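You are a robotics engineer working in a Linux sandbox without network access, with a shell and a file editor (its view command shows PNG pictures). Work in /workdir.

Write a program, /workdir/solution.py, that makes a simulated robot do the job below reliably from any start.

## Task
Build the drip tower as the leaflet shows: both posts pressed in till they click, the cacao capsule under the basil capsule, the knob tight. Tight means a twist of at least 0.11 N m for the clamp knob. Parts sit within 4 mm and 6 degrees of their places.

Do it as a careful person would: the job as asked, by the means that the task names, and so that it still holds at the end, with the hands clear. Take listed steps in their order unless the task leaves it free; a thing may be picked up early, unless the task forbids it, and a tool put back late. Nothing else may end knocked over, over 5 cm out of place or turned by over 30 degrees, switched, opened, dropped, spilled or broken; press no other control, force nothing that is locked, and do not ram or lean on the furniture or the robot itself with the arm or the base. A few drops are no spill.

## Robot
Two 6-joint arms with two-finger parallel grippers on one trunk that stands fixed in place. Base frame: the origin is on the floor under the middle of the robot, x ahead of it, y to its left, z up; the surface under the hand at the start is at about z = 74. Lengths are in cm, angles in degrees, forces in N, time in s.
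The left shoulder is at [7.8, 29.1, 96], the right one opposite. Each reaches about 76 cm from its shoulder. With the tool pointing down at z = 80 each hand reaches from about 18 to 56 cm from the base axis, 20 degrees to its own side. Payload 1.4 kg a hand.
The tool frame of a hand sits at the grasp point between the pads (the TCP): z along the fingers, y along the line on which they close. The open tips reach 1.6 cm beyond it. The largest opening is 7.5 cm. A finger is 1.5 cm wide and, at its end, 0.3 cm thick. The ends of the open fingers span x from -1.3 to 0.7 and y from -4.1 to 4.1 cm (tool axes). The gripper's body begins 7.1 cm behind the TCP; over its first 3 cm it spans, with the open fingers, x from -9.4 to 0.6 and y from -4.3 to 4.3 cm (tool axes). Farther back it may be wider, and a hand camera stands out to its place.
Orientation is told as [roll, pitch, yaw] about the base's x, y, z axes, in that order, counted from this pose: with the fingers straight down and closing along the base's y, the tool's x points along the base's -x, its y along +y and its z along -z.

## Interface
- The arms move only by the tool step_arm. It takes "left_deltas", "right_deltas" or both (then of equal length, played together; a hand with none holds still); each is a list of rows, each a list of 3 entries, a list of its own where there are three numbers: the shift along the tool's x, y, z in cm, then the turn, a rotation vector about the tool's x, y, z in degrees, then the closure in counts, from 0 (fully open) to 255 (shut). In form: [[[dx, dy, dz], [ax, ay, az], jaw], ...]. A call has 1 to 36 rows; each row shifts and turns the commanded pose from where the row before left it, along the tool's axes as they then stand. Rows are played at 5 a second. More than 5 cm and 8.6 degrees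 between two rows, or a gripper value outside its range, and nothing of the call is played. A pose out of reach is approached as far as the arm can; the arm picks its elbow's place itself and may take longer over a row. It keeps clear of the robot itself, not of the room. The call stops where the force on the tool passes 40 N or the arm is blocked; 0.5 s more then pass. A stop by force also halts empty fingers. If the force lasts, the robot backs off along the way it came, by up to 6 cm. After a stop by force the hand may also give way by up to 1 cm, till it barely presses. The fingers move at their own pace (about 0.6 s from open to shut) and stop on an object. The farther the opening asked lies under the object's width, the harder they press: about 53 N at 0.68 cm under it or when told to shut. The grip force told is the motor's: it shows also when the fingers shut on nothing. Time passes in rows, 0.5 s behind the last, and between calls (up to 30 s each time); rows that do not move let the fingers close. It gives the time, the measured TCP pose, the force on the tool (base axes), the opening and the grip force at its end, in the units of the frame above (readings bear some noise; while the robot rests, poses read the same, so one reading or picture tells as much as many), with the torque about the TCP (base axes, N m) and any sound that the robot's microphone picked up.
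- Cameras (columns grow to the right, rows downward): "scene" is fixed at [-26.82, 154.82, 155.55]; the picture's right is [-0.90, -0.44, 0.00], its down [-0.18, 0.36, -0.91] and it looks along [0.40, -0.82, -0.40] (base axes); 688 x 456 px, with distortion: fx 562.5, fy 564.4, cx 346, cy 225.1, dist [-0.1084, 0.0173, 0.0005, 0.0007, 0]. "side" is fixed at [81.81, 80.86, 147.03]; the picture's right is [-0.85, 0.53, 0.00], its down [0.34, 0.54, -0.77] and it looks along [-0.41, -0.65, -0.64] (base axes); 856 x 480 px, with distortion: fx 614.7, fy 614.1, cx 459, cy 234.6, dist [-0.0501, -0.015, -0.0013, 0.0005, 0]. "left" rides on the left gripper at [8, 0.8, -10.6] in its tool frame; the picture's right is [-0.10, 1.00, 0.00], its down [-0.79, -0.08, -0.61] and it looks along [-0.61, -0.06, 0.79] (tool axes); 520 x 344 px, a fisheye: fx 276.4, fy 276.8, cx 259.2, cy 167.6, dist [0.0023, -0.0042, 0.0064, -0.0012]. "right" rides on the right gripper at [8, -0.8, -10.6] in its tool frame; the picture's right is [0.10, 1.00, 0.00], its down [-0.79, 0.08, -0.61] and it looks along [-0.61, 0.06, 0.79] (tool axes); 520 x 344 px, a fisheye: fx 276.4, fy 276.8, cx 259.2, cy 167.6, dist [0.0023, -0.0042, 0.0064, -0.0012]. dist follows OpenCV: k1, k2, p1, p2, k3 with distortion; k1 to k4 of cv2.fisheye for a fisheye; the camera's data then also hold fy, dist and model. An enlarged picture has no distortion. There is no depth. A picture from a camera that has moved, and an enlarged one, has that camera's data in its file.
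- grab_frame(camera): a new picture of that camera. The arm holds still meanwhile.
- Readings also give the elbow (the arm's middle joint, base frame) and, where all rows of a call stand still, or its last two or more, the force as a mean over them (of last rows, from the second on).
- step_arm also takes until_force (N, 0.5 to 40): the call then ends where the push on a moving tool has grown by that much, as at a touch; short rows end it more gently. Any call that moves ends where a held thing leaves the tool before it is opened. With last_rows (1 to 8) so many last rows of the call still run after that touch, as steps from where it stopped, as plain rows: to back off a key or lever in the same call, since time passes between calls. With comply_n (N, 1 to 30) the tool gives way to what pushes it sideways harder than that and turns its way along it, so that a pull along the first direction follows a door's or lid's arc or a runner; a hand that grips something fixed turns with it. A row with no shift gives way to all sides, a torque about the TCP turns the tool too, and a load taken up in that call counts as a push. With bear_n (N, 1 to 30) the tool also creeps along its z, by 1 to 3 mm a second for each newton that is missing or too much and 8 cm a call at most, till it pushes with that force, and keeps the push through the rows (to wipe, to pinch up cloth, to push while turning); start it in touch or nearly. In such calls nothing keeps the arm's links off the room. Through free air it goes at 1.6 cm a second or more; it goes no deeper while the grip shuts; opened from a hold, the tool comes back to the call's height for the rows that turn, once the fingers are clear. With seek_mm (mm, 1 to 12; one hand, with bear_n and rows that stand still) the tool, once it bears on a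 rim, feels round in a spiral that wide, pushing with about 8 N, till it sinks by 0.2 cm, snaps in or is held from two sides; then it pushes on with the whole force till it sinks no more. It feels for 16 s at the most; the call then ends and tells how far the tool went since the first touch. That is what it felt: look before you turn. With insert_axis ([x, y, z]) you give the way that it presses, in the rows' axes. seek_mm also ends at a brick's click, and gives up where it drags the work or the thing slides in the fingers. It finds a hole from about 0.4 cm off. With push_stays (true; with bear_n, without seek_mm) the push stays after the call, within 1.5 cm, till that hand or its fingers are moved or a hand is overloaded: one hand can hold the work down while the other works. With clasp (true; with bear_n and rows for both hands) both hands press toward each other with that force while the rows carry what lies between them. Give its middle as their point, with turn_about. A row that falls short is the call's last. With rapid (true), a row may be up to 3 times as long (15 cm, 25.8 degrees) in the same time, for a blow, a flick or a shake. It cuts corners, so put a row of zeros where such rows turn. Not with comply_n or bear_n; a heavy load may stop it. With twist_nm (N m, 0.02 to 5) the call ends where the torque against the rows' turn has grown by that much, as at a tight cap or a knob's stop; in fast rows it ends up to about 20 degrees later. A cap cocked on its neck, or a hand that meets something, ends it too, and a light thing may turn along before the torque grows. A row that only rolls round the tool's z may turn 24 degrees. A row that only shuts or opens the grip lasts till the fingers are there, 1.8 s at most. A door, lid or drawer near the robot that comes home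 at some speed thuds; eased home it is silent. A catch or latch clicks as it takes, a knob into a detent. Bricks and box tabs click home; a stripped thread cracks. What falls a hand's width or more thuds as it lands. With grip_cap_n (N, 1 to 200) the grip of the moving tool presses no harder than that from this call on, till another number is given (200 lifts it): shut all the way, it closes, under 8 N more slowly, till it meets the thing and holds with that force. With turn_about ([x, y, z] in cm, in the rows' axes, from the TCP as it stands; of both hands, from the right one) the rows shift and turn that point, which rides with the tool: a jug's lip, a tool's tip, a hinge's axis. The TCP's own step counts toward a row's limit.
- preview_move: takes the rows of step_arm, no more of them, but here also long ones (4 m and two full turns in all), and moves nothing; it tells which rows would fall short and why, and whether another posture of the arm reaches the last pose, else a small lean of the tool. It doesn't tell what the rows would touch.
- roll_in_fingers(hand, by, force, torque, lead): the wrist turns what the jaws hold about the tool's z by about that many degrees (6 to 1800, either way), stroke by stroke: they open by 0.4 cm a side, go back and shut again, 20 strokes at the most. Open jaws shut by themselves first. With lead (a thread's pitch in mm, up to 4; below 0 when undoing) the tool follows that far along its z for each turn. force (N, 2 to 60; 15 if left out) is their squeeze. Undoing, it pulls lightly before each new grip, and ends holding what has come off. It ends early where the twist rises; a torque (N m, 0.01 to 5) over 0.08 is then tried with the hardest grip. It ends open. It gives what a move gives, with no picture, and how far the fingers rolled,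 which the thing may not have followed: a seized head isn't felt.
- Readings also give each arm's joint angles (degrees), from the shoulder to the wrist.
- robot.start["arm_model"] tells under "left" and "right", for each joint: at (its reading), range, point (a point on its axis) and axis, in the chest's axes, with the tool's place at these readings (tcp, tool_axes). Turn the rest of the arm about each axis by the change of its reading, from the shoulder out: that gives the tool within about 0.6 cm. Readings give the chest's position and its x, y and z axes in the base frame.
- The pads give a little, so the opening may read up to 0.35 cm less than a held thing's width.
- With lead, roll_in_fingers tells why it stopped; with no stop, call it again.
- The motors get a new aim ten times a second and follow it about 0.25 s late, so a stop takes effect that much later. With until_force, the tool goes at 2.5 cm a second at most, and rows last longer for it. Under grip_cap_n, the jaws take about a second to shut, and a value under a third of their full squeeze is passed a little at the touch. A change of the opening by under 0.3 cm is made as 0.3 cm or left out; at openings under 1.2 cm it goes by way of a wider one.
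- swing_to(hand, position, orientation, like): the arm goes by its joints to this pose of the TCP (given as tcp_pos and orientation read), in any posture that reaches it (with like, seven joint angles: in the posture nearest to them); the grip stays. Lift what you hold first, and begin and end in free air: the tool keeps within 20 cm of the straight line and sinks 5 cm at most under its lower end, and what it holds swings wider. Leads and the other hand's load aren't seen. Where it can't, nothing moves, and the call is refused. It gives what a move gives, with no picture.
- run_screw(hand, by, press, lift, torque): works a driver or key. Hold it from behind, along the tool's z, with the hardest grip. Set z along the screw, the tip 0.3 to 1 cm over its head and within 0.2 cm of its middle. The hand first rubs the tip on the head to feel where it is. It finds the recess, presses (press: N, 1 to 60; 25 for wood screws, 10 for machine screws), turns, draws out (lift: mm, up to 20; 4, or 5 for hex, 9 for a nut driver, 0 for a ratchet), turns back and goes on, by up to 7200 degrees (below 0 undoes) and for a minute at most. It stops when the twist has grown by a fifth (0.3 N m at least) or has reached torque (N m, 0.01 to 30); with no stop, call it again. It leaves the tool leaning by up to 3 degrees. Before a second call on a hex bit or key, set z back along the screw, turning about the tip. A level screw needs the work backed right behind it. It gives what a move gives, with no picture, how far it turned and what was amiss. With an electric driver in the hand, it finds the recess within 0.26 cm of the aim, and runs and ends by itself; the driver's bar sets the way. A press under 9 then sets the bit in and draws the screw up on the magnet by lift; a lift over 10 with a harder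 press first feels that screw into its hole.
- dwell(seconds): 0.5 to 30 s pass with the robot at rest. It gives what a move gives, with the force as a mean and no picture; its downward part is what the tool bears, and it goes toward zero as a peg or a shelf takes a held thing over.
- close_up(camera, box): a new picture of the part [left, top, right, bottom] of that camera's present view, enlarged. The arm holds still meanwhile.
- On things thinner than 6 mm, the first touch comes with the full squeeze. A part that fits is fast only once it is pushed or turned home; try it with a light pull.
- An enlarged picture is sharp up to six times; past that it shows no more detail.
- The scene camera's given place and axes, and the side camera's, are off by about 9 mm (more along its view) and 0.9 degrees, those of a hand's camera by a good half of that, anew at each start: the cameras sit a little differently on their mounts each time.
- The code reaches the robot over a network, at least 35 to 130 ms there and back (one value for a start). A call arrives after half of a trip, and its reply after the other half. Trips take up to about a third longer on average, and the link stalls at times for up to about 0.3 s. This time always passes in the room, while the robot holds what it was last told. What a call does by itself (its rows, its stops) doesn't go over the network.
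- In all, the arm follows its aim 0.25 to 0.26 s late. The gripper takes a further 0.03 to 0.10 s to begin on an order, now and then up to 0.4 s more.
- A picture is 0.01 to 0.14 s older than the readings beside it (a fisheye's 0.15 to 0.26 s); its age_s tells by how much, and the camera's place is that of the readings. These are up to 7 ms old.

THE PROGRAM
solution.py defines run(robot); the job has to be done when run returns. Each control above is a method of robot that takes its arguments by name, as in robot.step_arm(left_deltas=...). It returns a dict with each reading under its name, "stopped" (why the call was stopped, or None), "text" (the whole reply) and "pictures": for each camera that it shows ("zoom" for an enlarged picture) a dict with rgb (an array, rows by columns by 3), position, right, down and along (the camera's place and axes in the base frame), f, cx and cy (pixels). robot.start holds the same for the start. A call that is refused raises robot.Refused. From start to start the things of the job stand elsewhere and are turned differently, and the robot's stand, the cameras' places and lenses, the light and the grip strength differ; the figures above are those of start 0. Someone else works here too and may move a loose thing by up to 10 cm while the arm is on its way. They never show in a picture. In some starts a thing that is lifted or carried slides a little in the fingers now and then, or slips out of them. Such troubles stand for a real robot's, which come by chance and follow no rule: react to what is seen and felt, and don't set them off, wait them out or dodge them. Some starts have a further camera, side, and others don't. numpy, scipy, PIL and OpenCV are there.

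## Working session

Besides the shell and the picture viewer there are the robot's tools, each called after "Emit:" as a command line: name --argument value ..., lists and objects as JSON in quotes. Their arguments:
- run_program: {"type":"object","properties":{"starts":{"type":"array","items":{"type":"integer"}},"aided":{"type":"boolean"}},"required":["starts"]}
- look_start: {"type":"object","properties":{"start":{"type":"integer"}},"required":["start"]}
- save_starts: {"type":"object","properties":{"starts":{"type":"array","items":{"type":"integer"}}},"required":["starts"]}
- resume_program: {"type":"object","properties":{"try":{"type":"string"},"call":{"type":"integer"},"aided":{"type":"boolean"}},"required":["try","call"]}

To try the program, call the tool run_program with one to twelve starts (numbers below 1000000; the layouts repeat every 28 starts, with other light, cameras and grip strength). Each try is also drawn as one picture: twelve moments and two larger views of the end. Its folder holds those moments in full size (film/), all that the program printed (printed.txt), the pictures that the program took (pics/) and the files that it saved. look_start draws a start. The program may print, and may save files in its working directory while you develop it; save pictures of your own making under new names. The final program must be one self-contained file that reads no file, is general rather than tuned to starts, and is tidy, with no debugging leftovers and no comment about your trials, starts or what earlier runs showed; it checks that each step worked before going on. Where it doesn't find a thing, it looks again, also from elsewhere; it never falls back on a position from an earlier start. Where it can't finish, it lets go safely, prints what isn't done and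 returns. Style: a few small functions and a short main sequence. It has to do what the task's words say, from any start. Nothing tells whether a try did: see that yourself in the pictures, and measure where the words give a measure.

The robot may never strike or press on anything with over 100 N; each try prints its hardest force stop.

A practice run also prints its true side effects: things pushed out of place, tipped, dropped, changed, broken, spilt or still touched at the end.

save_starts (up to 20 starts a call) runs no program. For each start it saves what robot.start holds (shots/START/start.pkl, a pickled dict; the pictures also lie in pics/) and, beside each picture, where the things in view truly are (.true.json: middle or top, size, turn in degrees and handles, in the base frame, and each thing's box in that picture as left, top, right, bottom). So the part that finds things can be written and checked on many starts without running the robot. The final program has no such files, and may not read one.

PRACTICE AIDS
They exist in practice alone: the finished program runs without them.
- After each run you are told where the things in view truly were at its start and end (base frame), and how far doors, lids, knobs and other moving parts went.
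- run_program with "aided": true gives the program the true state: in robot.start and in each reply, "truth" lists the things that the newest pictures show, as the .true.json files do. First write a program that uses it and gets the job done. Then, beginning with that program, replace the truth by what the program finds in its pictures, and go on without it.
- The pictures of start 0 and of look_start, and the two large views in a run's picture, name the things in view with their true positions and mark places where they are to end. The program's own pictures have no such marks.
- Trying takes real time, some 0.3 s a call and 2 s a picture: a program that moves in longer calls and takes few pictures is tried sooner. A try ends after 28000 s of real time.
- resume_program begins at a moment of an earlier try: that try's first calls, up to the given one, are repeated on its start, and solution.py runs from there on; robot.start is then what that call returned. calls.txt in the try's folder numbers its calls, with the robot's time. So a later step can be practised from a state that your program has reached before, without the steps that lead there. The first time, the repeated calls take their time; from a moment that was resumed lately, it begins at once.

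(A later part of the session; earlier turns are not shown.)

View /workdir/runs/002_start0/pics/002_zoom.png

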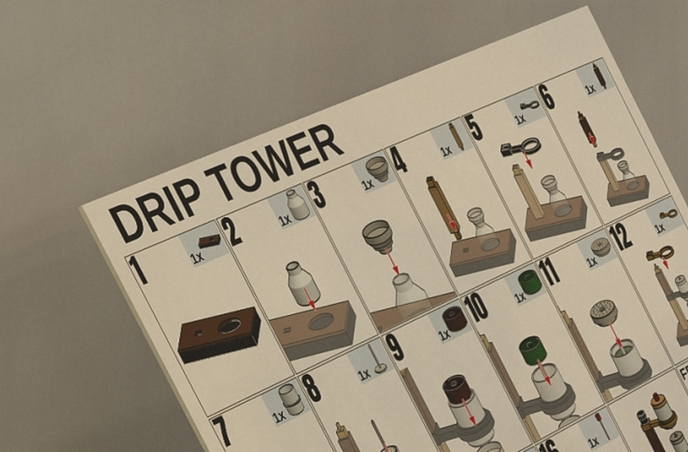

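View /workdir/runs/002_start0/pics/004_zoom.png

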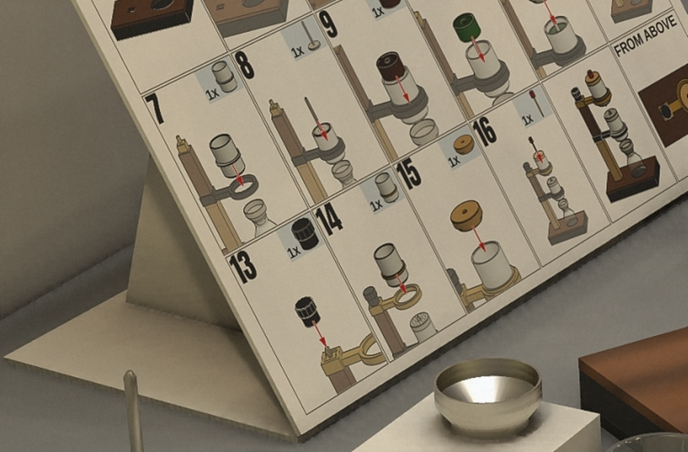

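View /workdir/runs/002_start0/pics/010_zoom.png

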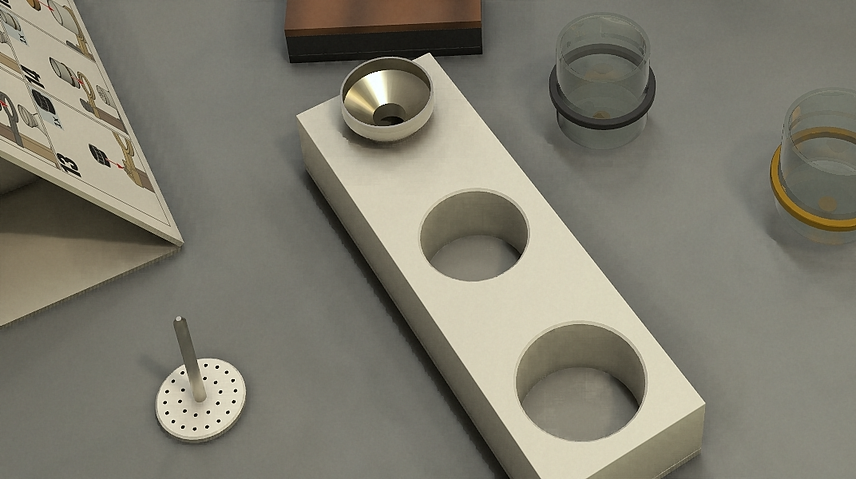

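View /workdir/runs/002_start0/pics/011_zoom.png

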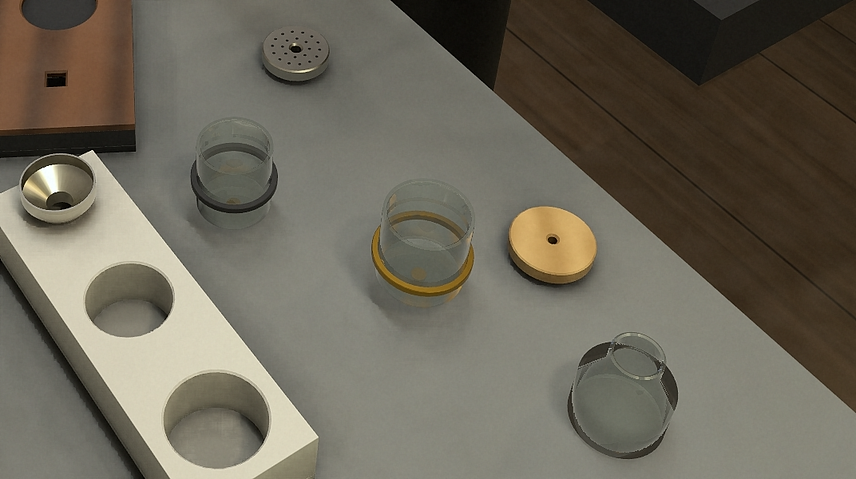

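```bash
cd /workdir; cat > /tmp/lay.py <<'EOF'
import pickle, json, glob, numpy as np
for s in range(20):
    st=pickle.load(open(f'shots/{s}/start.pkl','rb'))
    th={}
    for f in glob.glob(f'shots/{s}/pics/*.true.json'):
        for t in json.load(open(f))['things']: th[t['name']]=t
    print('start',s,list(st['pictures']),st['left_tcp_pos'],st['right_tcp_pos'],st['chest position'], len(th))
    print('   ', '; '.join(f"{n.split()[0][:5]}{n.split()[-1][:4]} {t['centre']} {t['yaw']:.0f}" for n,t in sorted(th.items())))
    if s<6: print('   ', '; '.join(f"{n.split()[0][:5]}{n.split()[-1][:4]} {t['size']}" for n,t in sorted(th.items())))
    print('   ', {k:np.round(v['position'],0).tolist() for k,v in st['pictures'].items()})
EOF
python3 /tmp/lay.py; pip list 2>/dev/null
```

```text
start 0 ['scene', 'right', 'left', 'side'] [29.35, 15.67, 96.92] [27.2, -44.86, 101.85] [0.01, -0.01, 95.98] 16
    basilcaps [27.8, -20.6, 75.1] 75; cacaocaps [39.9, -16.1, 75.1] -121; clampknob [44.9, -37.3, 75.3] -165; dripfunn [59.8, 27.5, 79.1] -89; dripspre [35.9, 21.3, 74.8] -39; infusglas [48.3, 31.2, 77.4] -23; largearm [47.0, -6.2, 74.8] 0; longpost [62.7, -6.6, 84.0] -86; reserlid [32.2, 45.9, 74.8] 99; rumrese [41.4, 43.0, 77.7] -69; shortpost [63.2, -13.0, 83.0] -86; smallflas [37.4, 57.1, 77.2] -173; smallarm [32.3, 1.6, 74.8] -86; stemfilt [74.6, 35.0, 77.6] -162; towerbase [51.5, 11.1, 75.5] -119; valveneed [63.7, -19.6, 78.5] -86
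    basilcaps [4.4, 4.4, 2.2]; cacaocaps [4.4, 4.4, 2.2]; clampknob [3.2, 3.2, 2.6]; dripfunn [5.0, 5.0, 3.1]; dripspre [5.3, 5.3, 1.6]; infusglas [6.0, 6.0, 6.9]; largearm [13.9, 7.6, 1.6]; longpost [2.8, 2.8, 15.2]; reserlid [5.8, 5.8, 1.6]; rumrese [6.6, 6.6, 7.4]; shortpost [2.8, 2.8, 13.1]; smallflas [5.8, 5.8, 6.5]; smallarm [13.6, 7.0, 1.6]; stemfilt [4.4, 4.4, 7.3]; towerbase [20.0, 11.6, 3.0]; valveneed [1.8, 1.8, 8.0]
    {'scene': [-27.0, 155.0, 156.0], 'right': [19.0, -45.0, 112.0], 'left': [22.0, 16.0, 108.0], 'side': [82.0, 81.0, 147.0]}
start 1 ['scene', 'right', 'left', 'side'] [29.93, 14.7, 102.89] [26.6, -45.94, 96.85] [0.01, -0.0, 96.0] 16
    basilcaps [52.2, -40.9, 75.1] -11; cacaocaps [43.0, -26.9, 75.1] 116; clampknob [35.3, -22.8, 75.3] -105; dripfunn [71.1, 16.2, 79.1] -93; dripspre [53.6, 22.1, 74.8] -80; infusglas [40.7, 51.9, 77.4] -91; largearm [49.5, -9.9, 74.8] -88; longpost [61.9, -12.5, 84.0] -62; reserlid [46.9, 35.0, 74.8] -73; rumrese [36.1, 42.6, 77.7] 30; shortpost [64.9, -18.3, 83.0] -62; smallflas [52.3, 48.5, 77.2] -114; smallarm [39.7, -12.2, 74.8] -90; stemfilt [33.0, 30.2, 77.6] -171; towerbase [48.4, 6.6, 75.5] -167; valveneed [68.0, -24.1, 78.5] -62
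    basilcaps [4.4, 4.4, 2.2]; cacaocaps [4.4, 4.4, 2.2]; clampknob [3.2, 3.2, 2.6]; dripfunn [5.0, 5.0, 3.1]; dripspre [5.3, 5.3, 1.6]; infusglas [6.0, 6.0, 6.9]; largearm [13.9, 7.6, 1.6]; longpost [2.8, 2.8, 15.2]; reserlid [5.8, 5.8, 1.6]; rumrese [6.6, 6.6, 7.4]; shortpost [2.8, 2.8, 13.1]; smallflas [5.8, 5.8, 6.5]; smallarm [13.6, 7.0, 1.6]; stemfilt [4.4, 4.4, 7.3]; towerbase [20.0, 11.6, 3.0]; valveneed [1.8, 1.8, 8.0]
    {'scene': [16.0, 93.0, 122.0], 'right': [19.0, -47.0, 107.0], 'left': [22.0, 16.0, 113.0], 'side': [85.0, 48.0, 172.0]}
start 2 ['scene', 'right', 'left', 'side'] [25.7, 46.98, 96.84] [26.66, -45.75, 96.72] [-0.01, -0.01, 96.0] 16
    basilcaps [42.7, -39.0, 75.1] 55; cacaocaps [51.3, -34.2, 75.1] -100; clampknob [52.4, -45.5, 75.3] -60; dripfunn [59.3, 22.2, 79.1] -92; dripspre [39.3, 36.7, 74.8] 109; infusglas [71.7, 40.7, 77.4] 133; largearm [55.2, -18.7, 74.8] 29; longpost [68.2, -9.9, 84.0] -74; reserlid [52.0, 54.9, 74.8] -4; rumrese [41.4, 44.1, 77.7] 128; shortpost [70.0, -16.1, 83.0] -74; smallflas [41.4, 18.6, 77.2] -42; smallarm [36.1, 1.5, 74.8] -178; stemfilt [47.4, 30.0, 77.6] -82; towerbase [53.5, 5.1, 75.5] -89; valveneed [71.8, -22.5, 78.5] -74
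    basilcaps [4.4, 4.4, 2.2]; cacaocaps [4.4, 4.4, 2.2]; clampknob [3.2, 3.2, 2.6]; dripfunn [5.0, 5.0, 3.1]; dripspre [5.3, 5.3, 1.6]; infusglas [6.0, 6.0, 6.9]; largearm [13.9, 7.6, 1.6]; longpost [2.8, 2.8, 15.2]; reserlid [5.8, 5.8, 1.6]; rumrese [6.6, 6.6, 7.4]; shortpost [2.8, 2.8, 13.1]; smallflas [5.8, 5.8, 6.5]; smallarm [13.6, 7.0, 1.6]; stemfilt [4.4, 4.4, 7.3]; towerbase [20.0, 11.6, 3.0]; valveneed [1.8, 1.8, 8.0]
    {'scene': [31.0, 102.0, 115.0], 'right': [19.0, -46.0, 107.0], 'left': [18.0, 48.0, 107.0], 'side': [16.0, -101.0, 171.0]}
start 3 ['scene', 'right', 'left', 'side'] [29.09, 42.28, 96.69] [34.2, -25.05, 96.91] [-0.0, 0.0, 96.01] 16
    basilcaps [24.9, -20.5, 75.1] -169; cacaocaps [25.6, -11.2, 75.1] 74; clampknob [29.6, -28.8, 75.3] 176; dripfunn [45.3, 17.5, 79.1] -89; dripspre [25.0, -2.1, 74.8] -58; infusglas [55.8, 33.5, 77.4] 1; largearm [56.8, -11.8, 74.8] 91; longpost [47.8, -18.3, 84.0] -90; reserlid [57.0, 18.7, 74.8] -157; rumrese [33.6, 39.9, 77.7] -46; shortpost [47.7, -24.8, 83.0] -90; smallflas [24.2, 20.0, 77.2] 64; smallarm [32.4, -45.8, 74.8] -97; stemfilt [60.7, 47.6, 77.6] 109; towerbase [43.7, 1.6, 75.5] -82; valveneed [47.7, -31.4, 78.5] -90
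    basilcaps [4.4, 4.4, 2.2]; cacaocaps [4.4, 4.4, 2.2]; clampknob [3.2, 3.2, 2.6]; dripfunn [5.0, 5.0, 3.1]; dripspre [5.3, 5.3, 1.6]; infusglas [6.0, 6.0, 6.9]; largearm [13.9, 7.6, 1.6]; longpost [2.8, 2.8, 15.2]; reserlid [5.8, 5.8, 1.6]; rumrese [6.6, 6.6, 7.4]; shortpost [2.8, 2.8, 13.1]; smallflas [5.8, 5.8, 6.5]; smallarm [13.6, 7.0, 1.6]; stemfilt [4.4, 4.4, 7.3]; towerbase [20.0, 11.6, 3.0]; valveneed [1.8, 1.8, 8.0]
    {'scene': [-12.0, 127.0, 116.0], 'right': [26.0, -26.0, 107.0], 'left': [21.0, 43.0, 107.0], 'side': [62.0, -88.0, 195.0]}
start 4 ['scene', 'right', 'left', 'side'] [29.16, 16.22, 102.04] [30.24, -13.97, 96.9] [-0.02, -0.0, 96.0] 16
    basilcaps [55.4, -37.1, 75.1] -146; cacaocaps [42.0, -27.7, 75.1] -114; clampknob [30.8, -30.2, 75.3] 38; dripfunn [57.2, 28.0, 79.1] -90; dripspre [35.9, 9.0, 74.8] -85; infusglas [66.0, 25.9, 77.4] 65; largearm [50.7, -14.7, 74.8] -172; longpost [68.6, -7.4, 84.0] -99; reserlid [35.5, 20.7, 74.8] -146; rumrese [47.2, 52.4, 77.7] 30; shortpost [67.6, -13.8, 83.0] -99; smallflas [48.3, 18.7, 77.2] -19; smallarm [30.8, -1.0, 74.8] 20; stemfilt [45.4, 40.7, 77.6] -148; towerbase [54.6, 4.5, 75.5] -173; valveneed [66.6, -20.3, 78.5] -99
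    basilcaps [4.4, 4.4, 2.2]; cacaocaps [4.4, 4.4, 2.2]; clampknob [3.2, 3.2, 2.6]; dripfunn [5.0, 5.0, 3.1]; dripspre [5.3, 5.3, 1.6]; infusglas [6.0, 6.0, 6.9]; largearm [13.9, 7.6, 1.6]; longpost [2.8, 2.8, 15.2]; reserlid [5.8, 5.8, 1.6]; rumrese [6.6, 6.6, 7.4]; shortpost [2.8, 2.8, 13.1]; smallflas [5.8, 5.8, 6.5]; smallarm [13.6, 7.0, 1.6]; stemfilt [4.4, 4.4, 7.3]; towerbase [20.0, 11.6, 3.0]; valveneed [1.8, 1.8, 8.0]
    {'scene': [6.0, 131.0, 133.0], 'right': [22.0, -15.0, 107.0], 'left': [21.0, 17.0, 113.0], 'side': [75.0, -44.0, 168.0]}
start 5 ['scene', 'right', 'left', 'side'] [25.47, 10.14, 100.84] [32.63, -22.01, 96.87] [-0.01, 0.0, 96.0] 16
    basilcaps [49.8, -35.2, 75.1] -30; cacaocaps [54.9, -45.1, 75.1] -77; clampknob [40.3, -34.3, 75.3] -121; dripfunn [54.8, 23.1, 79.1] -90; dripspre [37.4, 15.5, 74.8] -161; infusglas [66.8, 34.3, 77.4] 119; largearm [49.3, -20.7, 74.8] 119; longpost [66.1, -13.9, 84.0] -109; reserlid [42.1, 53.3, 74.8] 15; rumrese [39.1, 49.5, 77.4] -23; shortpost [64.0, -20.1, 83.0] -109; smallflas [30.2, 33.8, 77.2] 179; smallarm [32.4, -25.8, 74.8] 85; stemfilt [41.5, 30.5, 77.6] 22; towerbase [55.0, 5.7, 75.5] 102; valveneed [61.9, -26.4, 78.5] -109
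    basilcaps [4.4, 4.4, 2.2]; cacaocaps [4.4, 4.4, 2.2]; clampknob [3.2, 3.2, 2.6]; dripfunn [5.0, 5.0, 3.1]; dripspre [5.3, 5.3, 1.6]; infusglas [6.0, 6.0, 6.9]; largearm [13.9, 7.6, 1.6]; longpost [2.8, 2.8, 15.2]; reserlid [5.8, 5.8, 1.6]; rumrese [6.6, 6.6, 7.4]; shortpost [2.8, 2.8, 13.1]; smallflas [5.8, 5.8, 6.5]; smallarm [13.6, 7.0, 1.6]; stemfilt [4.4, 4.4, 7.3]; towerbase [20.0, 11.6, 3.0]; valveneed [1.8, 1.8, 8.0]
    {'scene': [-6.0, 90.0, 121.0], 'right': [25.0, -23.0, 108.0], 'left': [17.0, 11.0, 111.0], 'side': [52.0, 70.0, 169.0]}
start 6 ['scene', 'right', 'left', 'side'] [34.27, 19.7, 96.88] [28.39, -42.89, 99.93] [0.01, -0.01, 95.98] 16
    basilcaps [56.5, -36.3, 75.1] 47; cacaocaps [65.2, -15.7, 75.1] -34; clampknob [38.3, -1.8, 75.3] 175; dripfunn [52.6, 23.1, 79.1] -106; dripspre [33.8, 25.9, 74.8] 87; infusglas [61.3, 25.1, 77.4] 133; largearm [25.1, -9.0, 74.8] -89; longpost [53.2, -14.4, 84.0] -106; reserlid [29.0, 17.3, 74.8] -176; rumrese [36.4, 38.3, 77.7] -156; shortpost [51.5, -20.7, 83.0] -106; smallflas [48.0, -5.3, 77.2] 1; smallarm [38.1, -20.5, 74.8] 86; stemfilt [47.0, 52.0, 77.6] 76; towerbase [49.3, 10.6, 75.5] 176; valveneed [49.8, -27.1, 78.5] -106
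    {'scene': [1.0, -117.0, 118.0], 'right': [20.0, -44.0, 110.0], 'left': [26.0, 20.0, 108.0], 'side': [66.0, -59.0, 158.0]}
start 7 ['scene', 'right', 'left', 'side'] [26.17, 7.98, 100.23] [29.2, -16.21, 101.73] [0.01, -0.01, 95.99] 16
    basilcaps [32.4, -10.6, 75.1] -124; cacaocaps [36.8, -33.2, 75.1] 93; clampknob [44.1, -34.9, 75.3] 151; dripfunn [55.4, 29.1, 79.1] -108; dripspre [35.5, 20.6, 74.8] -91; infusglas [71.8, 37.1, 77.4] 64; largearm [45.9, -21.1, 74.8] -100; longpost [64.0, -11.8, 84.0] -100; reserlid [44.5, 27.5, 74.8] -67; rumrese [37.1, 29.9, 77.7] 102; shortpost [62.8, -18.2, 83.0] -100; smallflas [35.9, 9.4, 77.2] -19; smallarm [49.7, 0.7, 74.8] -10; stemfilt [50.1, 12.2, 77.6] 89; towerbase [70.7, 6.0, 75.5] -88; valveneed [61.7, -24.7, 78.5] -100
    {'scene': [20.0, 117.0, 136.0], 'right': [21.0, -17.0, 112.0], 'left': [18.0, 9.0, 111.0], 'side': [60.0, 54.0, 165.0]}
start 8 ['scene', 'right', 'left', 'side'] [26.95, 4.65, 96.95] [31.58, -24.13, 102.99] [0.0, -0.0, 96.02] 16
    basilcaps [39.8, -43.7, 75.1] -144; cacaocaps [67.5, -19.3, 75.1] -169; clampknob [50.8, -18.1, 75.3] -56; dripfunn [59.3, 10.4, 79.1] -82; dripspre [46.0, 9.9, 74.8] -157; infusglas [41.6, 29.2, 77.4] -125; largearm [45.3, -28.9, 74.8] 162; longpost [58.2, -24.5, 84.0] -90; reserlid [43.1, 18.8, 74.8] 151; rumrese [54.3, 41.4, 77.7] -37; shortpost [58.2, -31.0, 83.0] -90; smallflas [33.2, 7.8, 77.2] 162; smallarm [31.4, -18.7, 74.8] 98; stemfilt [38.6, -4.7, 77.6] -45; towerbase [56.4, -2.9, 75.5] -180; valveneed [58.2, -37.6, 78.5] -90
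    {'scene': [12.0, 86.0, 112.0], 'right': [23.0, -25.0, 113.0], 'left': [19.0, 5.0, 108.0], 'side': [74.0, -45.0, 167.0]}
start 9 ['scene', 'right', 'left', 'side'] [31.06, 12.42, 96.91] [31.31, -11.49, 96.94] [-0.01, -0.02, 96.0] 16
    basilcaps [40.0, -4.1, 75.1] -21; cacaocaps [40.1, -12.6, 75.1] 47; clampknob [63.5, -35.6, 75.3] 149; dripfunn [56.1, 30.6, 79.1] -107; dripspre [33.0, 36.5, 74.8] -164; infusglas [42.7, 35.8, 77.4] 85; largearm [56.4, 7.9, 74.8] -4; longpost [59.9, -13.4, 84.0] -124; reserlid [45.9, 25.7, 74.8] 15; rumrese [35.8, 53.1, 77.7] 71; shortpost [56.3, -18.8, 83.0] -124; smallflas [25.7, 25.3, 77.2] -167; smallarm [34.0, -29.3, 74.8] -53; stemfilt [57.2, 18.3, 77.6] -146; towerbase [32.5, 14.3, 75.5] 179; valveneed [52.6, -24.4, 78.5] -124
    {'scene': [28.0, -89.0, 112.0], 'right': [23.0, -12.0, 108.0], 'left': [23.0, 13.0, 107.0], 'side': [66.0, 73.0, 167.0]}
start 10 ['scene', 'right', 'left', 'side'] [27.56, 44.09, 96.75] [29.55, -15.23, 96.89] [-0.0, 0.02, 96.0] 16
    basilcaps [39.0, -31.7, 75.1] -15; cacaocaps [47.3, -45.1, 75.1] 6; clampknob [48.2, -35.4, 75.3] 97; dripfunn [59.1, 20.1, 79.1] -95; dripspre [45.1, 10.9, 74.8] -154; infusglas [49.7, 41.1, 77.4] 86; largearm [57.8, -25.8, 74.8] -91; longpost [72.4, -20.8, 84.0] -111; reserlid [70.9, 22.3, 74.8] -42; rumrese [44.0, 20.7, 77.7] -79; shortpost [70.1, -26.9, 83.0] -111; smallflas [42.6, -1.7, 77.2] -8; smallarm [43.7, -16.4, 74.8] 111; stemfilt [42.3, 29.8, 77.6] 9; towerbase [63.1, 3.8, 75.5] 22; valveneed [67.8, -33.1, 78.5] -111
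    {'scene': [11.0, -120.0, 129.0], 'right': [22.0, -16.0, 108.0], 'left': [20.0, 45.0, 107.0], 'side': [76.0, 79.0, 190.0]}
start 11 ['scene', 'right', 'left', 'side'] [26.19, 45.79, 100.11] [25.78, -46.41, 101.99] [-0.02, -0.0, 95.99] 16
    basilcaps [57.8, -31.5, 75.1] -153; cacaocaps [42.4, -21.3, 75.1] 26; clampknob [50.9, -11.7, 75.3] -68; dripfunn [67.2, 29.2, 79.1] -94; dripspre [39.1, 6.9, 74.8] -24; infusglas [38.0, 39.9, 77.4] 175; largearm [70.0, -3.8, 74.8] -109; longpost [58.4, -9.1, 84.0] -89; reserlid [41.3, 27.8, 74.8] -116; rumrese [37.4, 49.2, 77.7] 106; shortpost [58.5, -15.6, 83.0] -89; smallflas [36.8, 18.9, 77.2] 176; smallarm [39.2, -7.2, 74.8] 107; stemfilt [66.4, 16.7, 77.6] -32; towerbase [54.2, 6.3, 75.5] -84; valveneed [58.6, -22.2, 78.5] -89
    {'scene': [10.0, -88.0, 107.0], 'right': [18.0, -47.0, 113.0], 'left': [18.0, 46.0, 111.0], 'side': [-9.0, -57.0, 199.0]}
start 12 ['scene', 'right', 'left', 'side'] [30.19, 25.33, 103.22] [29.96, -40.22, 96.55] [-0.01, 0.01, 96.01] 16
    basilcaps [46.4, -26.1, 75.1] 32; cacaocaps [35.0, -22.9, 75.1] -54; clampknob [47.1, -18.5, 75.3] 109; dripfunn [60.1, 34.3, 79.1] -95; dripspre [26.2, 43.6, 74.8] -19; infusglas [54.6, 61.3, 77.4] 3; largearm [38.3, -7.6, 74.8] 22; longpost [57.4, -2.1, 84.0] -78; reserlid [26.4, 32.4, 74.8] -97; rumrese [34.7, 53.9, 77.7] -32; shortpost [58.8, -8.5, 83.0] -78; smallflas [35.9, 6.5, 77.2] -172; smallarm [31.4, 19.2, 74.8] 73; stemfilt [41.0, 30.9, 77.6] -84; towerbase [53.7, 14.7, 75.5] 91; valveneed [60.2, -14.9, 78.5] -78
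    {'scene': [12.0, 108.0, 111.0], 'right': [22.0, -41.0, 107.0], 'left': [22.0, 26.0, 114.0], 'side': [47.0, -56.0, 165.0]}
start 13 ['scene', 'right', 'left', 'side'] [32.19, 8.88, 96.93] [23.86, -48.92, 101.01] [-0.01, -0.01, 96.01] 16
    basilcaps [69.0, -43.7, 75.1] -156; cacaocaps [49.4, -44.5, 75.1] 132; clampknob [42.8, -41.4, 75.3] -19; dripfunn [65.8, 10.8, 79.1] -83; dripspre [43.3, 36.1, 74.8] 54; infusglas [72.9, 17.5, 77.4] -13; largearm [43.6, -29.9, 74.8] 167; longpost [60.4, -24.9, 84.0] -91; reserlid [33.6, 14.5, 74.8] 56; rumrese [49.8, 30.0, 77.3] -88; shortpost [60.3, -31.4, 83.0] -91; smallflas [36.5, 24.5, 77.2] -155; smallarm [42.8, -17.9, 74.8] -171; stemfilt [34.5, 4.3, 77.6] -127; towerbase [47.2, 6.9, 75.5] 98; valveneed [60.1, -38.0, 78.5] -91
    {'scene': [17.0, -94.0, 106.0], 'right': [16.0, -50.0, 112.0], 'left': [24.0, 10.0, 108.0], 'side': [87.0, 38.0, 168.0]}
start 14 ['scene', 'right', 'left', 'side'] [27.63, 43.99, 98.14] [29.09, -16.39, 98.31] [0.01, 0.01, 96.0] 16
    basilcaps [23.5, -39.8, 75.1] 6; cacaocaps [44.1, -49.2, 75.1] 113; clampknob [43.0, -26.4, 75.3] -162; dripfunn [54.6, 20.0, 79.1] -90; dripspre [43.4, 43.2, 74.8] 179; infusglas [28.1, 38.3, 77.4] -97; largearm [28.5, -6.2, 74.8] -163; longpost [54.0, -21.1, 84.0] -80; reserlid [32.8, 8.2, 74.8] -48; rumrese [40.0, 39.1, 77.4] -43; shortpost [55.1, -27.5, 83.0] -80; smallflas [41.8, 22.1, 77.2] 89; smallarm [29.5, -23.9, 74.8] -29; stemfilt [60.6, 12.3, 77.6] 5; towerbase [55.8, -3.6, 75.5] -138; valveneed [56.2, -34.0, 78.5] -80
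    {'scene': [2.0, -129.0, 115.0], 'right': [21.0, -17.0, 109.0], 'left': [20.0, 45.0, 109.0], 'side': [16.0, -63.0, 167.0]}
start 15 ['scene', 'right', 'left', 'side'] [30.46, 13.19, 96.84] [34.5, -19.27, 96.88] [-0.01, -0.0, 96.0] 16
    basilcaps [35.3, -28.5, 75.1] 25; cacaocaps [51.1, -34.0, 75.1] -57; clampknob [30.1, -35.5, 75.3] 148; dripfunn [57.2, 23.0, 79.1] -90; dripspre [43.8, 40.2, 74.8] 26; infusglas [66.3, 44.6, 77.4] -47; largearm [47.1, -18.8, 74.8] -100; longpost [65.9, -4.6, 84.0] -86; reserlid [35.0, 9.7, 74.8] 95; rumrese [47.0, 28.7, 77.7] 128; shortpost [66.3, -11.1, 83.0] -86; smallflas [31.1, 28.7, 77.2] 66; smallarm [33.0, -12.6, 74.8] 154; stemfilt [65.5, 8.3, 77.6] -115; towerbase [52.0, 2.2, 75.5] 75; valveneed [66.8, -17.6, 78.5] -86
    {'scene': [12.0, 129.0, 114.0], 'right': [27.0, -20.0, 107.0], 'left': [23.0, 14.0, 108.0], 'side': [9.0, -67.0, 142.0]}
start 16 ['scene', 'right', 'left', 'side'] [31.39, 28.66, 100.34] [26.62, -6.07, 96.89] [-0.0, 0.0, 95.99] 16
    basilcaps [36.0, -33.2, 75.1] -88; cacaocaps [61.2, 5.1, 75.1] -7; clampknob [26.9, -28.5, 75.3] -28; dripfunn [50.0, 37.0, 79.1] -94; dripspre [35.9, 54.8, 74.8] -169; infusglas [61.7, 31.0, 77.4] -25; largearm [42.4, -5.8, 74.8] 108; longpost [53.3, -4.5, 84.0] -87; reserlid [30.0, 32.3, 74.8] -92; rumrese [31.9, 43.0, 77.7] -63; shortpost [53.7, -11.0, 83.0] -87; smallflas [28.9, 10.3, 77.2] 117; smallarm [30.6, -13.6, 74.8] -91; stemfilt [21.8, 40.2, 77.6] 145; towerbase [46.9, 14.9, 75.5] -85; valveneed [54.1, -17.6, 78.5] -87
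    {'scene': [7.0, 99.0, 109.0], 'right': [19.0, -7.0, 107.0], 'left': [23.0, 29.0, 111.0], 'side': [71.0, -47.0, 159.0]}
start 17 ['scene', 'right', 'left', 'side'] [32.39, 22.47, 96.87] [27.83, -43.52, 96.46] [-0.01, -0.02, 96.0] 16
    basilcaps [38.9, -41.1, 75.1] -148; cacaocaps [49.6, -36.7, 75.1] -76; clampknob [34.8, -30.3, 75.3] 75; dripfunn [57.9, 24.5, 79.1] -84; dripspre [44.8, 47.8, 74.8] 27; infusglas [59.2, 2.6, 77.4] 131; largearm [45.1, -17.7, 74.8] -49; longpost [59.2, -12.0, 84.0] -88; reserlid [36.4, 23.0, 74.8] 5; rumrese [34.5, 31.3, 77.7] 99; shortpost [59.3, -18.5, 83.0] -88; smallflas [24.8, 11.4, 77.2] -102; smallarm [27.2, -15.3, 74.8] -74; stemfilt [37.1, 45.6, 77.6] 84; towerbase [41.1, 6.1, 75.5] -49; valveneed [59.6, -25.1, 78.5] -88
    {'scene': [-3.0, 89.0, 110.0], 'right': [20.0, -44.0, 107.0], 'left': [25.0, 23.0, 107.0], 'side': [72.0, -81.0, 184.0]}
start 18 ['scene', 'right', 'left', 'side'] [30.65, 13.09, 99.92] [28.3, -17.74, 99.76] [-0.0, -0.0, 96.0] 16
    basilcaps [33.3, -42.4, 75.1] -157; cacaocaps [32.4, -2.6, 75.1] 153; clampknob [34.8, -14.2, 75.3] -100; dripfunn [67.2, 19.5, 79.1] -87; dripspre [33.3, 38.6, 74.8] 93; infusglas [68.2, 5.8, 77.4] -73; largearm [45.3, -25.0, 74.8] -76; longpost [62.1, -20.0, 84.0] -117; reserlid [52.0, 43.1, 74.8] 13; rumrese [57.9, 38.9, 77.7] -118; shortpost [59.2, -25.8, 83.0] -117; smallflas [53.7, 23.5, 77.2] 6; smallarm [31.9, -28.6, 74.8] -69; stemfilt [29.7, 9.4, 77.6] 139; towerbase [53.1, 0.2, 75.5] -105; valveneed [56.3, -31.7, 78.5] -117
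    {'scene': [24.0, -89.0, 113.0], 'right': [20.0, -19.0, 110.0], 'left': [23.0, 14.0, 111.0], 'side': [-2.0, 143.0, 173.0]}
start 19 ['scene', 'right', 'left', 'side'] [26.77, 45.74, 96.82] [25.64, -46.98, 96.77] [0.0, -0.01, 96.01] 16
    basilcaps [63.4, -37.1, 75.1] -74; cacaocaps [44.7, -41.8, 75.1] -3; clampknob [33.6, -25.2, 75.3] 141; dripfunn [57.2, 18.0, 79.1] -90; dripspre [78.0, 31.3, 74.8] -58; infusglas [33.8, 18.6, 77.4] -166; largearm [58.0, 1.6, 74.8] -101; longpost [61.6, -13.9, 84.0] -107; reserlid [43.0, 47.9, 74.8] -107; rumrese [67.9, 19.8, 77.7] -89; shortpost [59.7, -20.1, 83.0] -107; smallflas [45.6, 24.8, 77.2] -82; smallarm [43.4, -25.9, 74.8] -107; stemfilt [38.9, 39.2, 77.6] 152; towerbase [39.2, -2.5, 75.5] -39; valveneed [57.8, -26.4, 78.5] -107
    {'scene': [41.0, -120.0, 146.0], 'right': [18.0, -48.0, 107.0], 'left': [19.0, 46.0, 107.0], 'side': [-4.0, -109.0, 216.0]}
```

View /workdir/tmp/m_side_0.png

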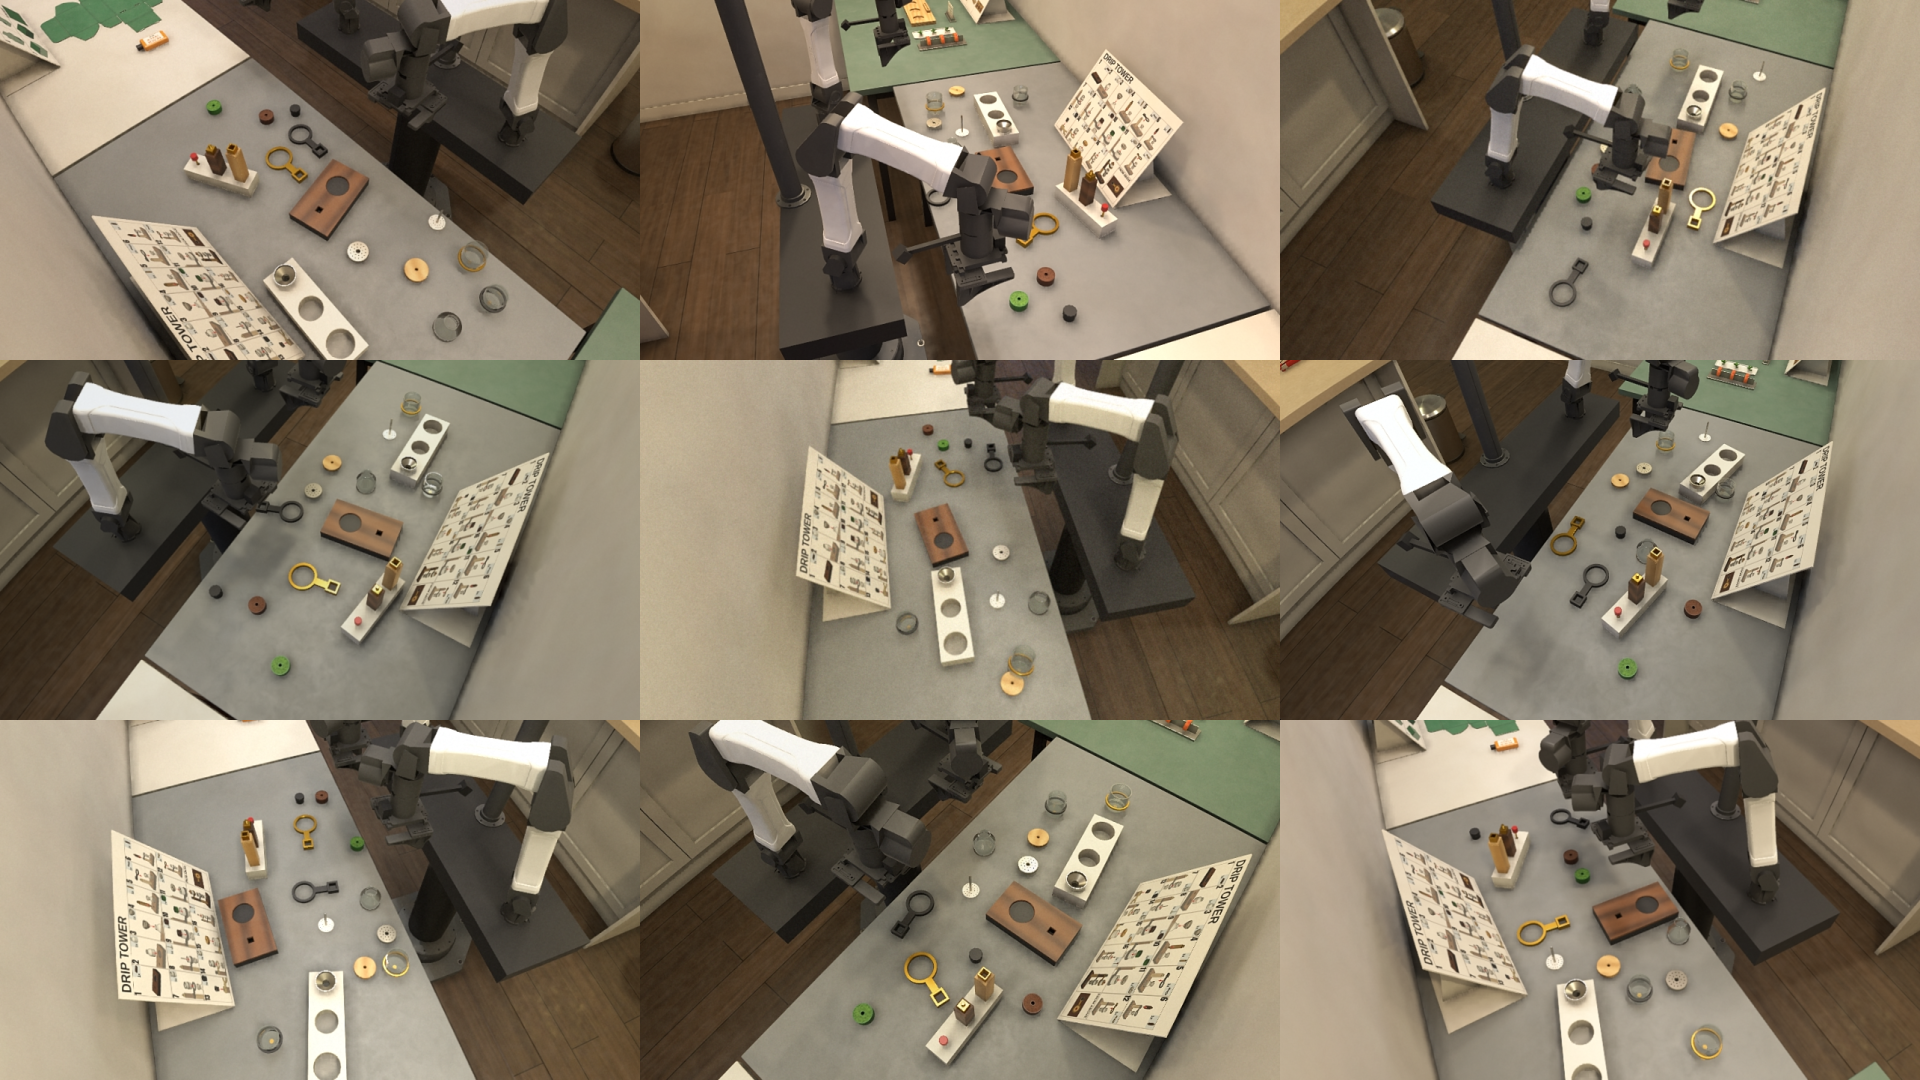

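```bash
cd /workdir; cat > solution.py <<'EOF'
import numpy as np, time, os, pickle
from scipy.spatial.transform import Rotation as Rot
R0=np.diag([-1.,1,-1])
def rpy(o): return Rot.from_euler('xyz',o,degrees=True).as_matrix()@R0
def show(r,h,tag):
    print(tag,'t',r['t'],r[h+'_tcp_pos'],r[h+'_orientation'],r[h+'_joint angles'],r[h+'_wrist_force'],r[h+'_moment'],r[h+'_gripper_width'],r['stopped'],list(r.get('pictures',{})),'wall %.1f'%(time.time()-T0),flush=True)
def run(robot):
    global T0; T0=time.time()
    print(os.getcwd(), os.listdir('.'), os.path.exists('/workdir/shots'), os.cpu_count())
    h='left'
    show(robot.start,h,'start')
    z=[0,0,0]
    r=robot.step_arm(left_deltas=[[z,z,0]]); show(r,h,'zero'); print(r['text'])
    r=robot.step_arm(left_deltas=[[z,z,0]]); show(r,h,'zero')
    for i in range(4):
        r=robot.step_arm(left_deltas=[[[-0.1,0,0],z,0]]); show(r,h,'x+.1')
    for i in range(4):
        r=robot.step_arm(left_deltas=[[[0.1,0,0],z,0]]); show(r,h,'x-.1')
    r=robot.step_arm(left_deltas=[[[-2,0,0],z,0]]*5); show(r,h,'x+10')
    r=robot.step_arm(left_deltas=[[z,z,0]]); show(r,h,'zero')
    r=robot.step_arm(left_deltas=[[[2,0,0],z,0]]*5); show(r,h,'x-10')
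    r=robot.preview_move(left_deltas=[[[-50,0,0],z,0]]); print(r)
    r=robot.swing_to(hand=h,position=[56,14,100],orientation=[0,-15,-15]); show(r,h,'swing'); print(r['text'])
    r=robot.step_arm(left_deltas=[[z,z,0]]); show(r,h,'zero')
    r=robot.grab_frame(camera='left'); print(r['text'], list(r))
    for box in ([130,80,390,252],[160,110,260,176],[260,110,360,176],[160,170,260,236],[260,170,360,236]):
        r=robot.close_up(camera='left',box=box); print(r['text'],{k:v for k,v in r['pictures']['zoom'].items() if k!='rgb'},r['pictures']['zoom']['rgb'].shape,time.time()-T0)
    r=robot.dwell(seconds=0.5); show(r,h,'dwell')
EOF
```

```text
(no output)
```

Emit:
run_program --starts '[0]'

```text
start 0: the program crashed; ended at 13 s after 15 calls; force stops 0; side effects: none; picture: runs/003_start0/film.png
truly, at the start (base frame, cm): tower base middle [51.5, 11.1, 75.5], turned -119.0 degrees; small flask middle [37.4, 57.1, 77.2], turned -173.0 degrees; drip funnel middle [59.8, 27.5, 79.1], turned -89.0 degrees; small ring arm middle [32.3, 1.6, 74.8], turned -86.0 degrees; large ring arm middle [47.0, -6.2, 74.8], turned 0.0 degrees; infusion glass middle [48.3, 31.2, 77.4], turned -23.0 degrees; stem filter middle [74.6, 35.0, 77.6], turned -162.0 degrees; cacao capsule middle [39.9, -16.1, 75.1], turned -121.0 degrees; basil capsule middle [27.8, -20.6, 75.1], turned 75.0 degrees; drip spreader middle [35.9, 21.3, 74.8], turned -39.0 degrees; rum reservoir middle [41.4, 43.0, 77.7], turned -69.0 degrees; reservoir lid middle [32.2, 45.9, 74.8], turned 99.0 degrees; valve needle middle [63.7, -19.6, 78.5], turned -86.0 degrees; long post middle [62.7, -6.6, 84.0], turned -86.0 degrees; short post middle [63.2, -13.0, 83.0], turned -86.0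 degrees; clamp knob middle [44.9, -37.3, 75.3], turned -165.0 degrees
truly, at the end (base frame, cm): tower base middle [51.5, 11.1, 75.5], turned -119.0 degrees; small flask middle [37.4, 57.1, 77.2], turned -173.0 degrees; drip funnel middle [59.8, 27.5, 79.1], turned -89.0 degrees; small ring arm middle [32.3, 1.6, 74.8], turned -86.0 degrees; large ring arm middle [47.0, -6.2, 74.8], turned 0.0 degrees; infusion glass middle [48.3, 31.2, 77.4], turned -23.0 degrees; stem filter middle [74.6, 35.0, 77.6], turned -162.0 degrees; cacao capsule middle [39.9, -16.1, 75.1], turned -121.0 degrees; basil capsule middle [27.8, -20.6, 75.1], turned 75.0 degrees; drip spreader middle [35.9, 21.3, 74.8], turned -39.0 degrees; rum reservoir middle [41.4, 43.0, 77.7], turned -69.0 degrees; reservoir lid middle [32.2, 45.9, 74.8], turned 99.0 degrees; valve needle middle [63.7, -19.6, 78.5], turned -86.0 degrees; long post middle [62.7, -6.6, 84.0], turned -86.0 degrees; short post middle [63.2, -13.0, 83.0], turned -86.0 degrees; clamp knob middle [44.9, -37.3, 75.3], turned -165.0 degrees
, 15.66, 96.93] [0.1, 0.7, 0.2] [27.0, 9.7, 0.0, 96.5, 74.4, 89.8, 27.2] [-4.6, 1.8, -1.4] [-0.05, 0.0, 0.04] 7.5 None [] wall 1.5
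x+.1 t 4.3 [29.53, 15.64, 96.93] [0.1, 0.7, 0.2] [27.1, 9.7, 0.0, 96.6, 74.4, 89.8, 27.2] [-1.8, 0.3, -0.7] [-0.04, -0.01, 0.0] 7.5 None [] wall 1.9
x+.1 t 5.2 [29.66, 15.6, 96.95] [0.1, 0.6, 0.1] [27.0, 10.0, 0.0, 96.2, 74.4, 89.8, 27.2] [-0.4, 0.6, -0.5] [-0.02, -0.01, 0.01] 7.5 None [] wall 2.2
x-.1 t 6.0 [29.66, 15.6, 96.95] [0.1, 0.6, 0.1] [27.0, 10.0, 0.0, 96.2, 74.4, 89.8, 27.2] [-1.3, 1.5, -0.5] [-0.02, 0.01, 0.03] 7.5 None [] wall 2.8
x-.1 t 6.9 [29.6, 15.51, 96.94] [0.1, 0.6, 0.0] [27.2, 10.0, 0.0, 96.2, 74.4, 89.8, 27.2] [1.8, -1.6, 1.0] [0.0, 0.01, -0.05] 7.5 None [] wall 3.2
x-.1 t 7.7 [29.49, 15.57, 96.88] [0.2, 0.8, -0.1] [27.3, 9.9, 0.0, 96.5, 74.4, 89.8, 27.2] [3.9, -1.9, 2.5] [0.03, 0.02, -0.04] 7.5 None [] wall 3.6
x-.1 t 8.6 [29.42, 15.68, 96.86] [0.2, 0.8, 0.0] [27.2, 9.7, 0.0, 96.8, 74.4, 89.8, 27.2] [1.6, -0.5, 0.7] [0.03, 0.01, 0.0] 7.5 None [] wall 4.0
x+10 t 10.2 [39.23, 15.63, 96.89] [0.1, 0.7, 0.1] [20.8, 30.5, 0.0, 68.4, 81.7, 89.9, 20.9] [-3.6, 1.2, -1.7] [-0.02, -0.03, 0.02] 7.5 None [] wall 4.7
zero t 11.0 [39.24, 15.62, 96.89] [0.1, 0.6, 0.1] [20.8, 30.5, 0.0, 68.4, 81.7, 89.9, 21.0] [-2.1, 0.8, -0.1] [-0.03, -0.03, 0.02] 7.5 None [] wall 5.3
x-10 t 12.7 [29.5, 15.61, 96.94] [0.1, 0.7, 0.0] [27.2, 9.8, 0.0, 96.5, 74.4, 89.8, 27.2] [4.5, -2.3, 2.0] [-0.01, 0.05, 0.0] 7.5 None [] wall 6.0
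{'stopped': None, 'text': 'left hand would fall short: row 1 (row 1: joint 4 at its end (1 is at the shoulder); short by 36.1 cm and 0.0 degrees; no clear posture reaches the last pose from here)', 'left hand would fall short': 'row 1 (row 1: joint 4 at its end (1 is at the shoulder); short by 36.1 cm and 0.0 degrees; no clear posture reaches the last pose from here)', 'pictures': {}}
Traceback (most recent call last):
  File "solution.py", line 23, in run
    r=robot.swing_to(hand=h,position=[56,14,100],orientation=[0,-15,-15]); show(r,h,'swing'); print(r['text'])
Refused: it found no way there; nothing moved
```

```bash
cd /workdir; ls runs; cat runs/003*/printed.txt | cut -c1-420 | head -90; ls runs/003*/pics | grep png | tr '\n' ' '; head -5 runs/003*/calls.txt
```

```text
002_start0
003_start0
/workdir/runs/003_start0 ['.link', 'solution.py', 'printed.txt', 'pics'] True 2
start t 0.0 [29.35, 15.67, 96.92] [0.1, 0.7, 0.1] [27.2, 9.4, 0.0, 96.9, 74.3, 89.8, 27.3] [-0.4, -0.5, -0.2] [0.02, 0.01, -0.02] 7.5 None ['scene', 'right', 'left', 'side'] wall 0.0
zero t 0.8 [29.35, 15.68, 96.92] [0.1, 0.7, 0.1] [27.2, 9.4, 0.0, 96.9, 74.3, 89.8, 27.3] [-0.5, -0.3, -0.3] [-0.02, -0.01, -0.03] 7.5 None [] wall 0.4
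t: 0.8
left_tcp_pos: [29.35, 15.68, 96.92]
left_orientation: [0.1, 0.7, 0.1]
left_wrist_force: [-0.5, -0.3, -0.3]
left_mean force: [0.03, -0.19, -0.05]
left_moment: [-0.02, -0.01, -0.03]
left_gripper_width: 7.5
left_finger_force: 0.0
left_joint angles: [27.2, 9.4, 0.0, 96.9, 74.3, 89.8, 27.3]
left_elbow: [11.61, 27.1, 122.0]
right_tcp_pos: [27.2, -44.87, 101.85]
right_orientation: [-0.8, -0.1, -0.1]
right_wrist_force: [1.2, -0.1, -0.4]
right_mean force: [-0.02, -0.24, -0.18]
right_moment: [-0.03, 0.01, -0.01]
right_gripper_width: 7.5
right_finger_force: 0.1
right_joint angles: [-29.8, 5.3, 0.0, 90.3, 83.9, 90.6, -29.7]
right_elbow: [9.81, -32.19, 122.32]
left joints allow a turn about the tool's z of: [150.0, -90.0]
chest position: [0.01, -0.01, 95.98]
chest axes: [[1.0, 0.0, 0.0], [0.0, 1.0, 0.0], [0.0, 0.0, 1.0]]
zero t 1.8 [29.35, 15.68, 96.92] [0.1, 0.7, 0.1] [27.2, 9.4, 0.0, 96.9, 74.3, 89.8, 27.3] [0.1, 0.1, -0.3] [0.01, 0.03, -0.03] 7.5 None [] wall 0.8
x+.1 t 2.6 [29.4, 15.64, 96.94] [0.1, 0.7, 0.1] [27.2, 9.5, 0.0, 96.8, 74.4, 89.8, 27.3] [1.9, -0.9, 1.3] [-0.02, 0.03, -0.02] 7.5 None [] wall 1.2
x+.1 t 3.5 [29.54, 15.66, 96.93] [0.1, 0.7, 0.2] [27.0, 9.7, 0.0, 96.5, 74.4, 89.8, 27.2] [-4.6, 1.8, -1.4] [-0.05, 0.0, 0.04] 7.5 None [] wall 1.5
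x+.1 t 4.3 [29.53, 15.64, 96.93] [0.1, 0.7, 0.2] [27.1, 9.7, 0.0, 96.6, 74.4, 89.8, 27.2] [-1.8, 0.3, -0.7] [-0.04, -0.01, 0.0] 7.5 None [] wall 1.9
x+.1 t 5.2 [29.66, 15.6, 96.95] [0.1, 0.6, 0.1] [27.0, 10.0, 0.0, 96.2, 74.4, 89.8, 27.2] [-0.4, 0.6, -0.5] [-0.02, -0.01, 0.01] 7.5 None [] wall 2.2
x-.1 t 6.0 [29.66, 15.6, 96.95] [0.1, 0.6, 0.1] [27.0, 10.0, 0.0, 96.2, 74.4, 89.8, 27.2] [-1.3, 1.5, -0.5] [-0.02, 0.01, 0.03] 7.5 None [] wall 2.8
x-.1 t 6.9 [29.6, 15.51, 96.94] [0.1, 0.6, 0.0] [27.2, 10.0, 0.0, 96.2, 74.4, 89.8, 27.2] [1.8, -1.6, 1.0] [0.0, 0.01, -0.05] 7.5 None [] wall 3.2
x-.1 t 7.7 [29.49, 15.57, 96.88] [0.2, 0.8, -0.1] [27.3, 9.9, 0.0, 96.5, 74.4, 89.8, 27.2] [3.9, -1.9, 2.5] [0.03, 0.02, -0.04] 7.5 None [] wall 3.6
x-.1 t 8.6 [29.42, 15.68, 96.86] [0.2, 0.8, 0.0] [27.2, 9.7, 0.0, 96.8, 74.4, 89.8, 27.2] [1.6, -0.5, 0.7] [0.03, 0.01, 0.0] 7.5 None [] wall 4.0
x+10 t 10.2 [39.23, 15.63, 96.89] [0.1, 0.7, 0.1] [20.8, 30.5, 0.0, 68.4, 81.7, 89.9, 20.9] [-3.6, 1.2, -1.7] [-0.02, -0.03, 0.02] 7.5 None [] wall 4.7
zero t 11.0 [39.24, 15.62, 96.89] [0.1, 0.6, 0.1] [20.8, 30.5, 0.0, 68.4, 81.7, 89.9, 21.0] [-2.1, 0.8, -0.1] [-0.03, -0.03, 0.02] 7.5 None [] wall 5.3
x-10 t 12.7 [29.5, 15.61, 96.94] [0.1, 0.7, 0.0] [27.2, 9.8, 0.0, 96.5, 74.4, 89.8, 27.2] [4.5, -2.3, 2.0] [-0.01, 0.05, 0.0] 7.5 None [] wall 6.0
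{'stopped': None, 'text': 'left hand would fall short: row 1 (row 1: joint 4 at its end (1 is at the shoulder); short by 36.1 cm and 0.0 degrees; no clear posture reaches the last pose from here)', 'left hand would fall short': 'row 1 (row 1: joint 4 at its end (1 is at the shoulder); short by 36.1 cm and 0.0 degrees; no clear posture reaches the last pose from here)', 'pictures': {}}
Traceback (most recent call last):
  File "solution.py", line 23, in run
    r=robot.swing_to(hand=h,position=[56,14,100],orientation=[0,-15,-15]); show(r,h,'swing'); print(r['text'])
Refused: it found no way there; nothing moved
000_left.png 000_right.png 000_scene.png 000_side.png 1 0.8 s step_arm
2 1.8 s step_arm
3 2.6 s step_arm
4 3.5 s step_arm
5 4.3 s step_arm
```

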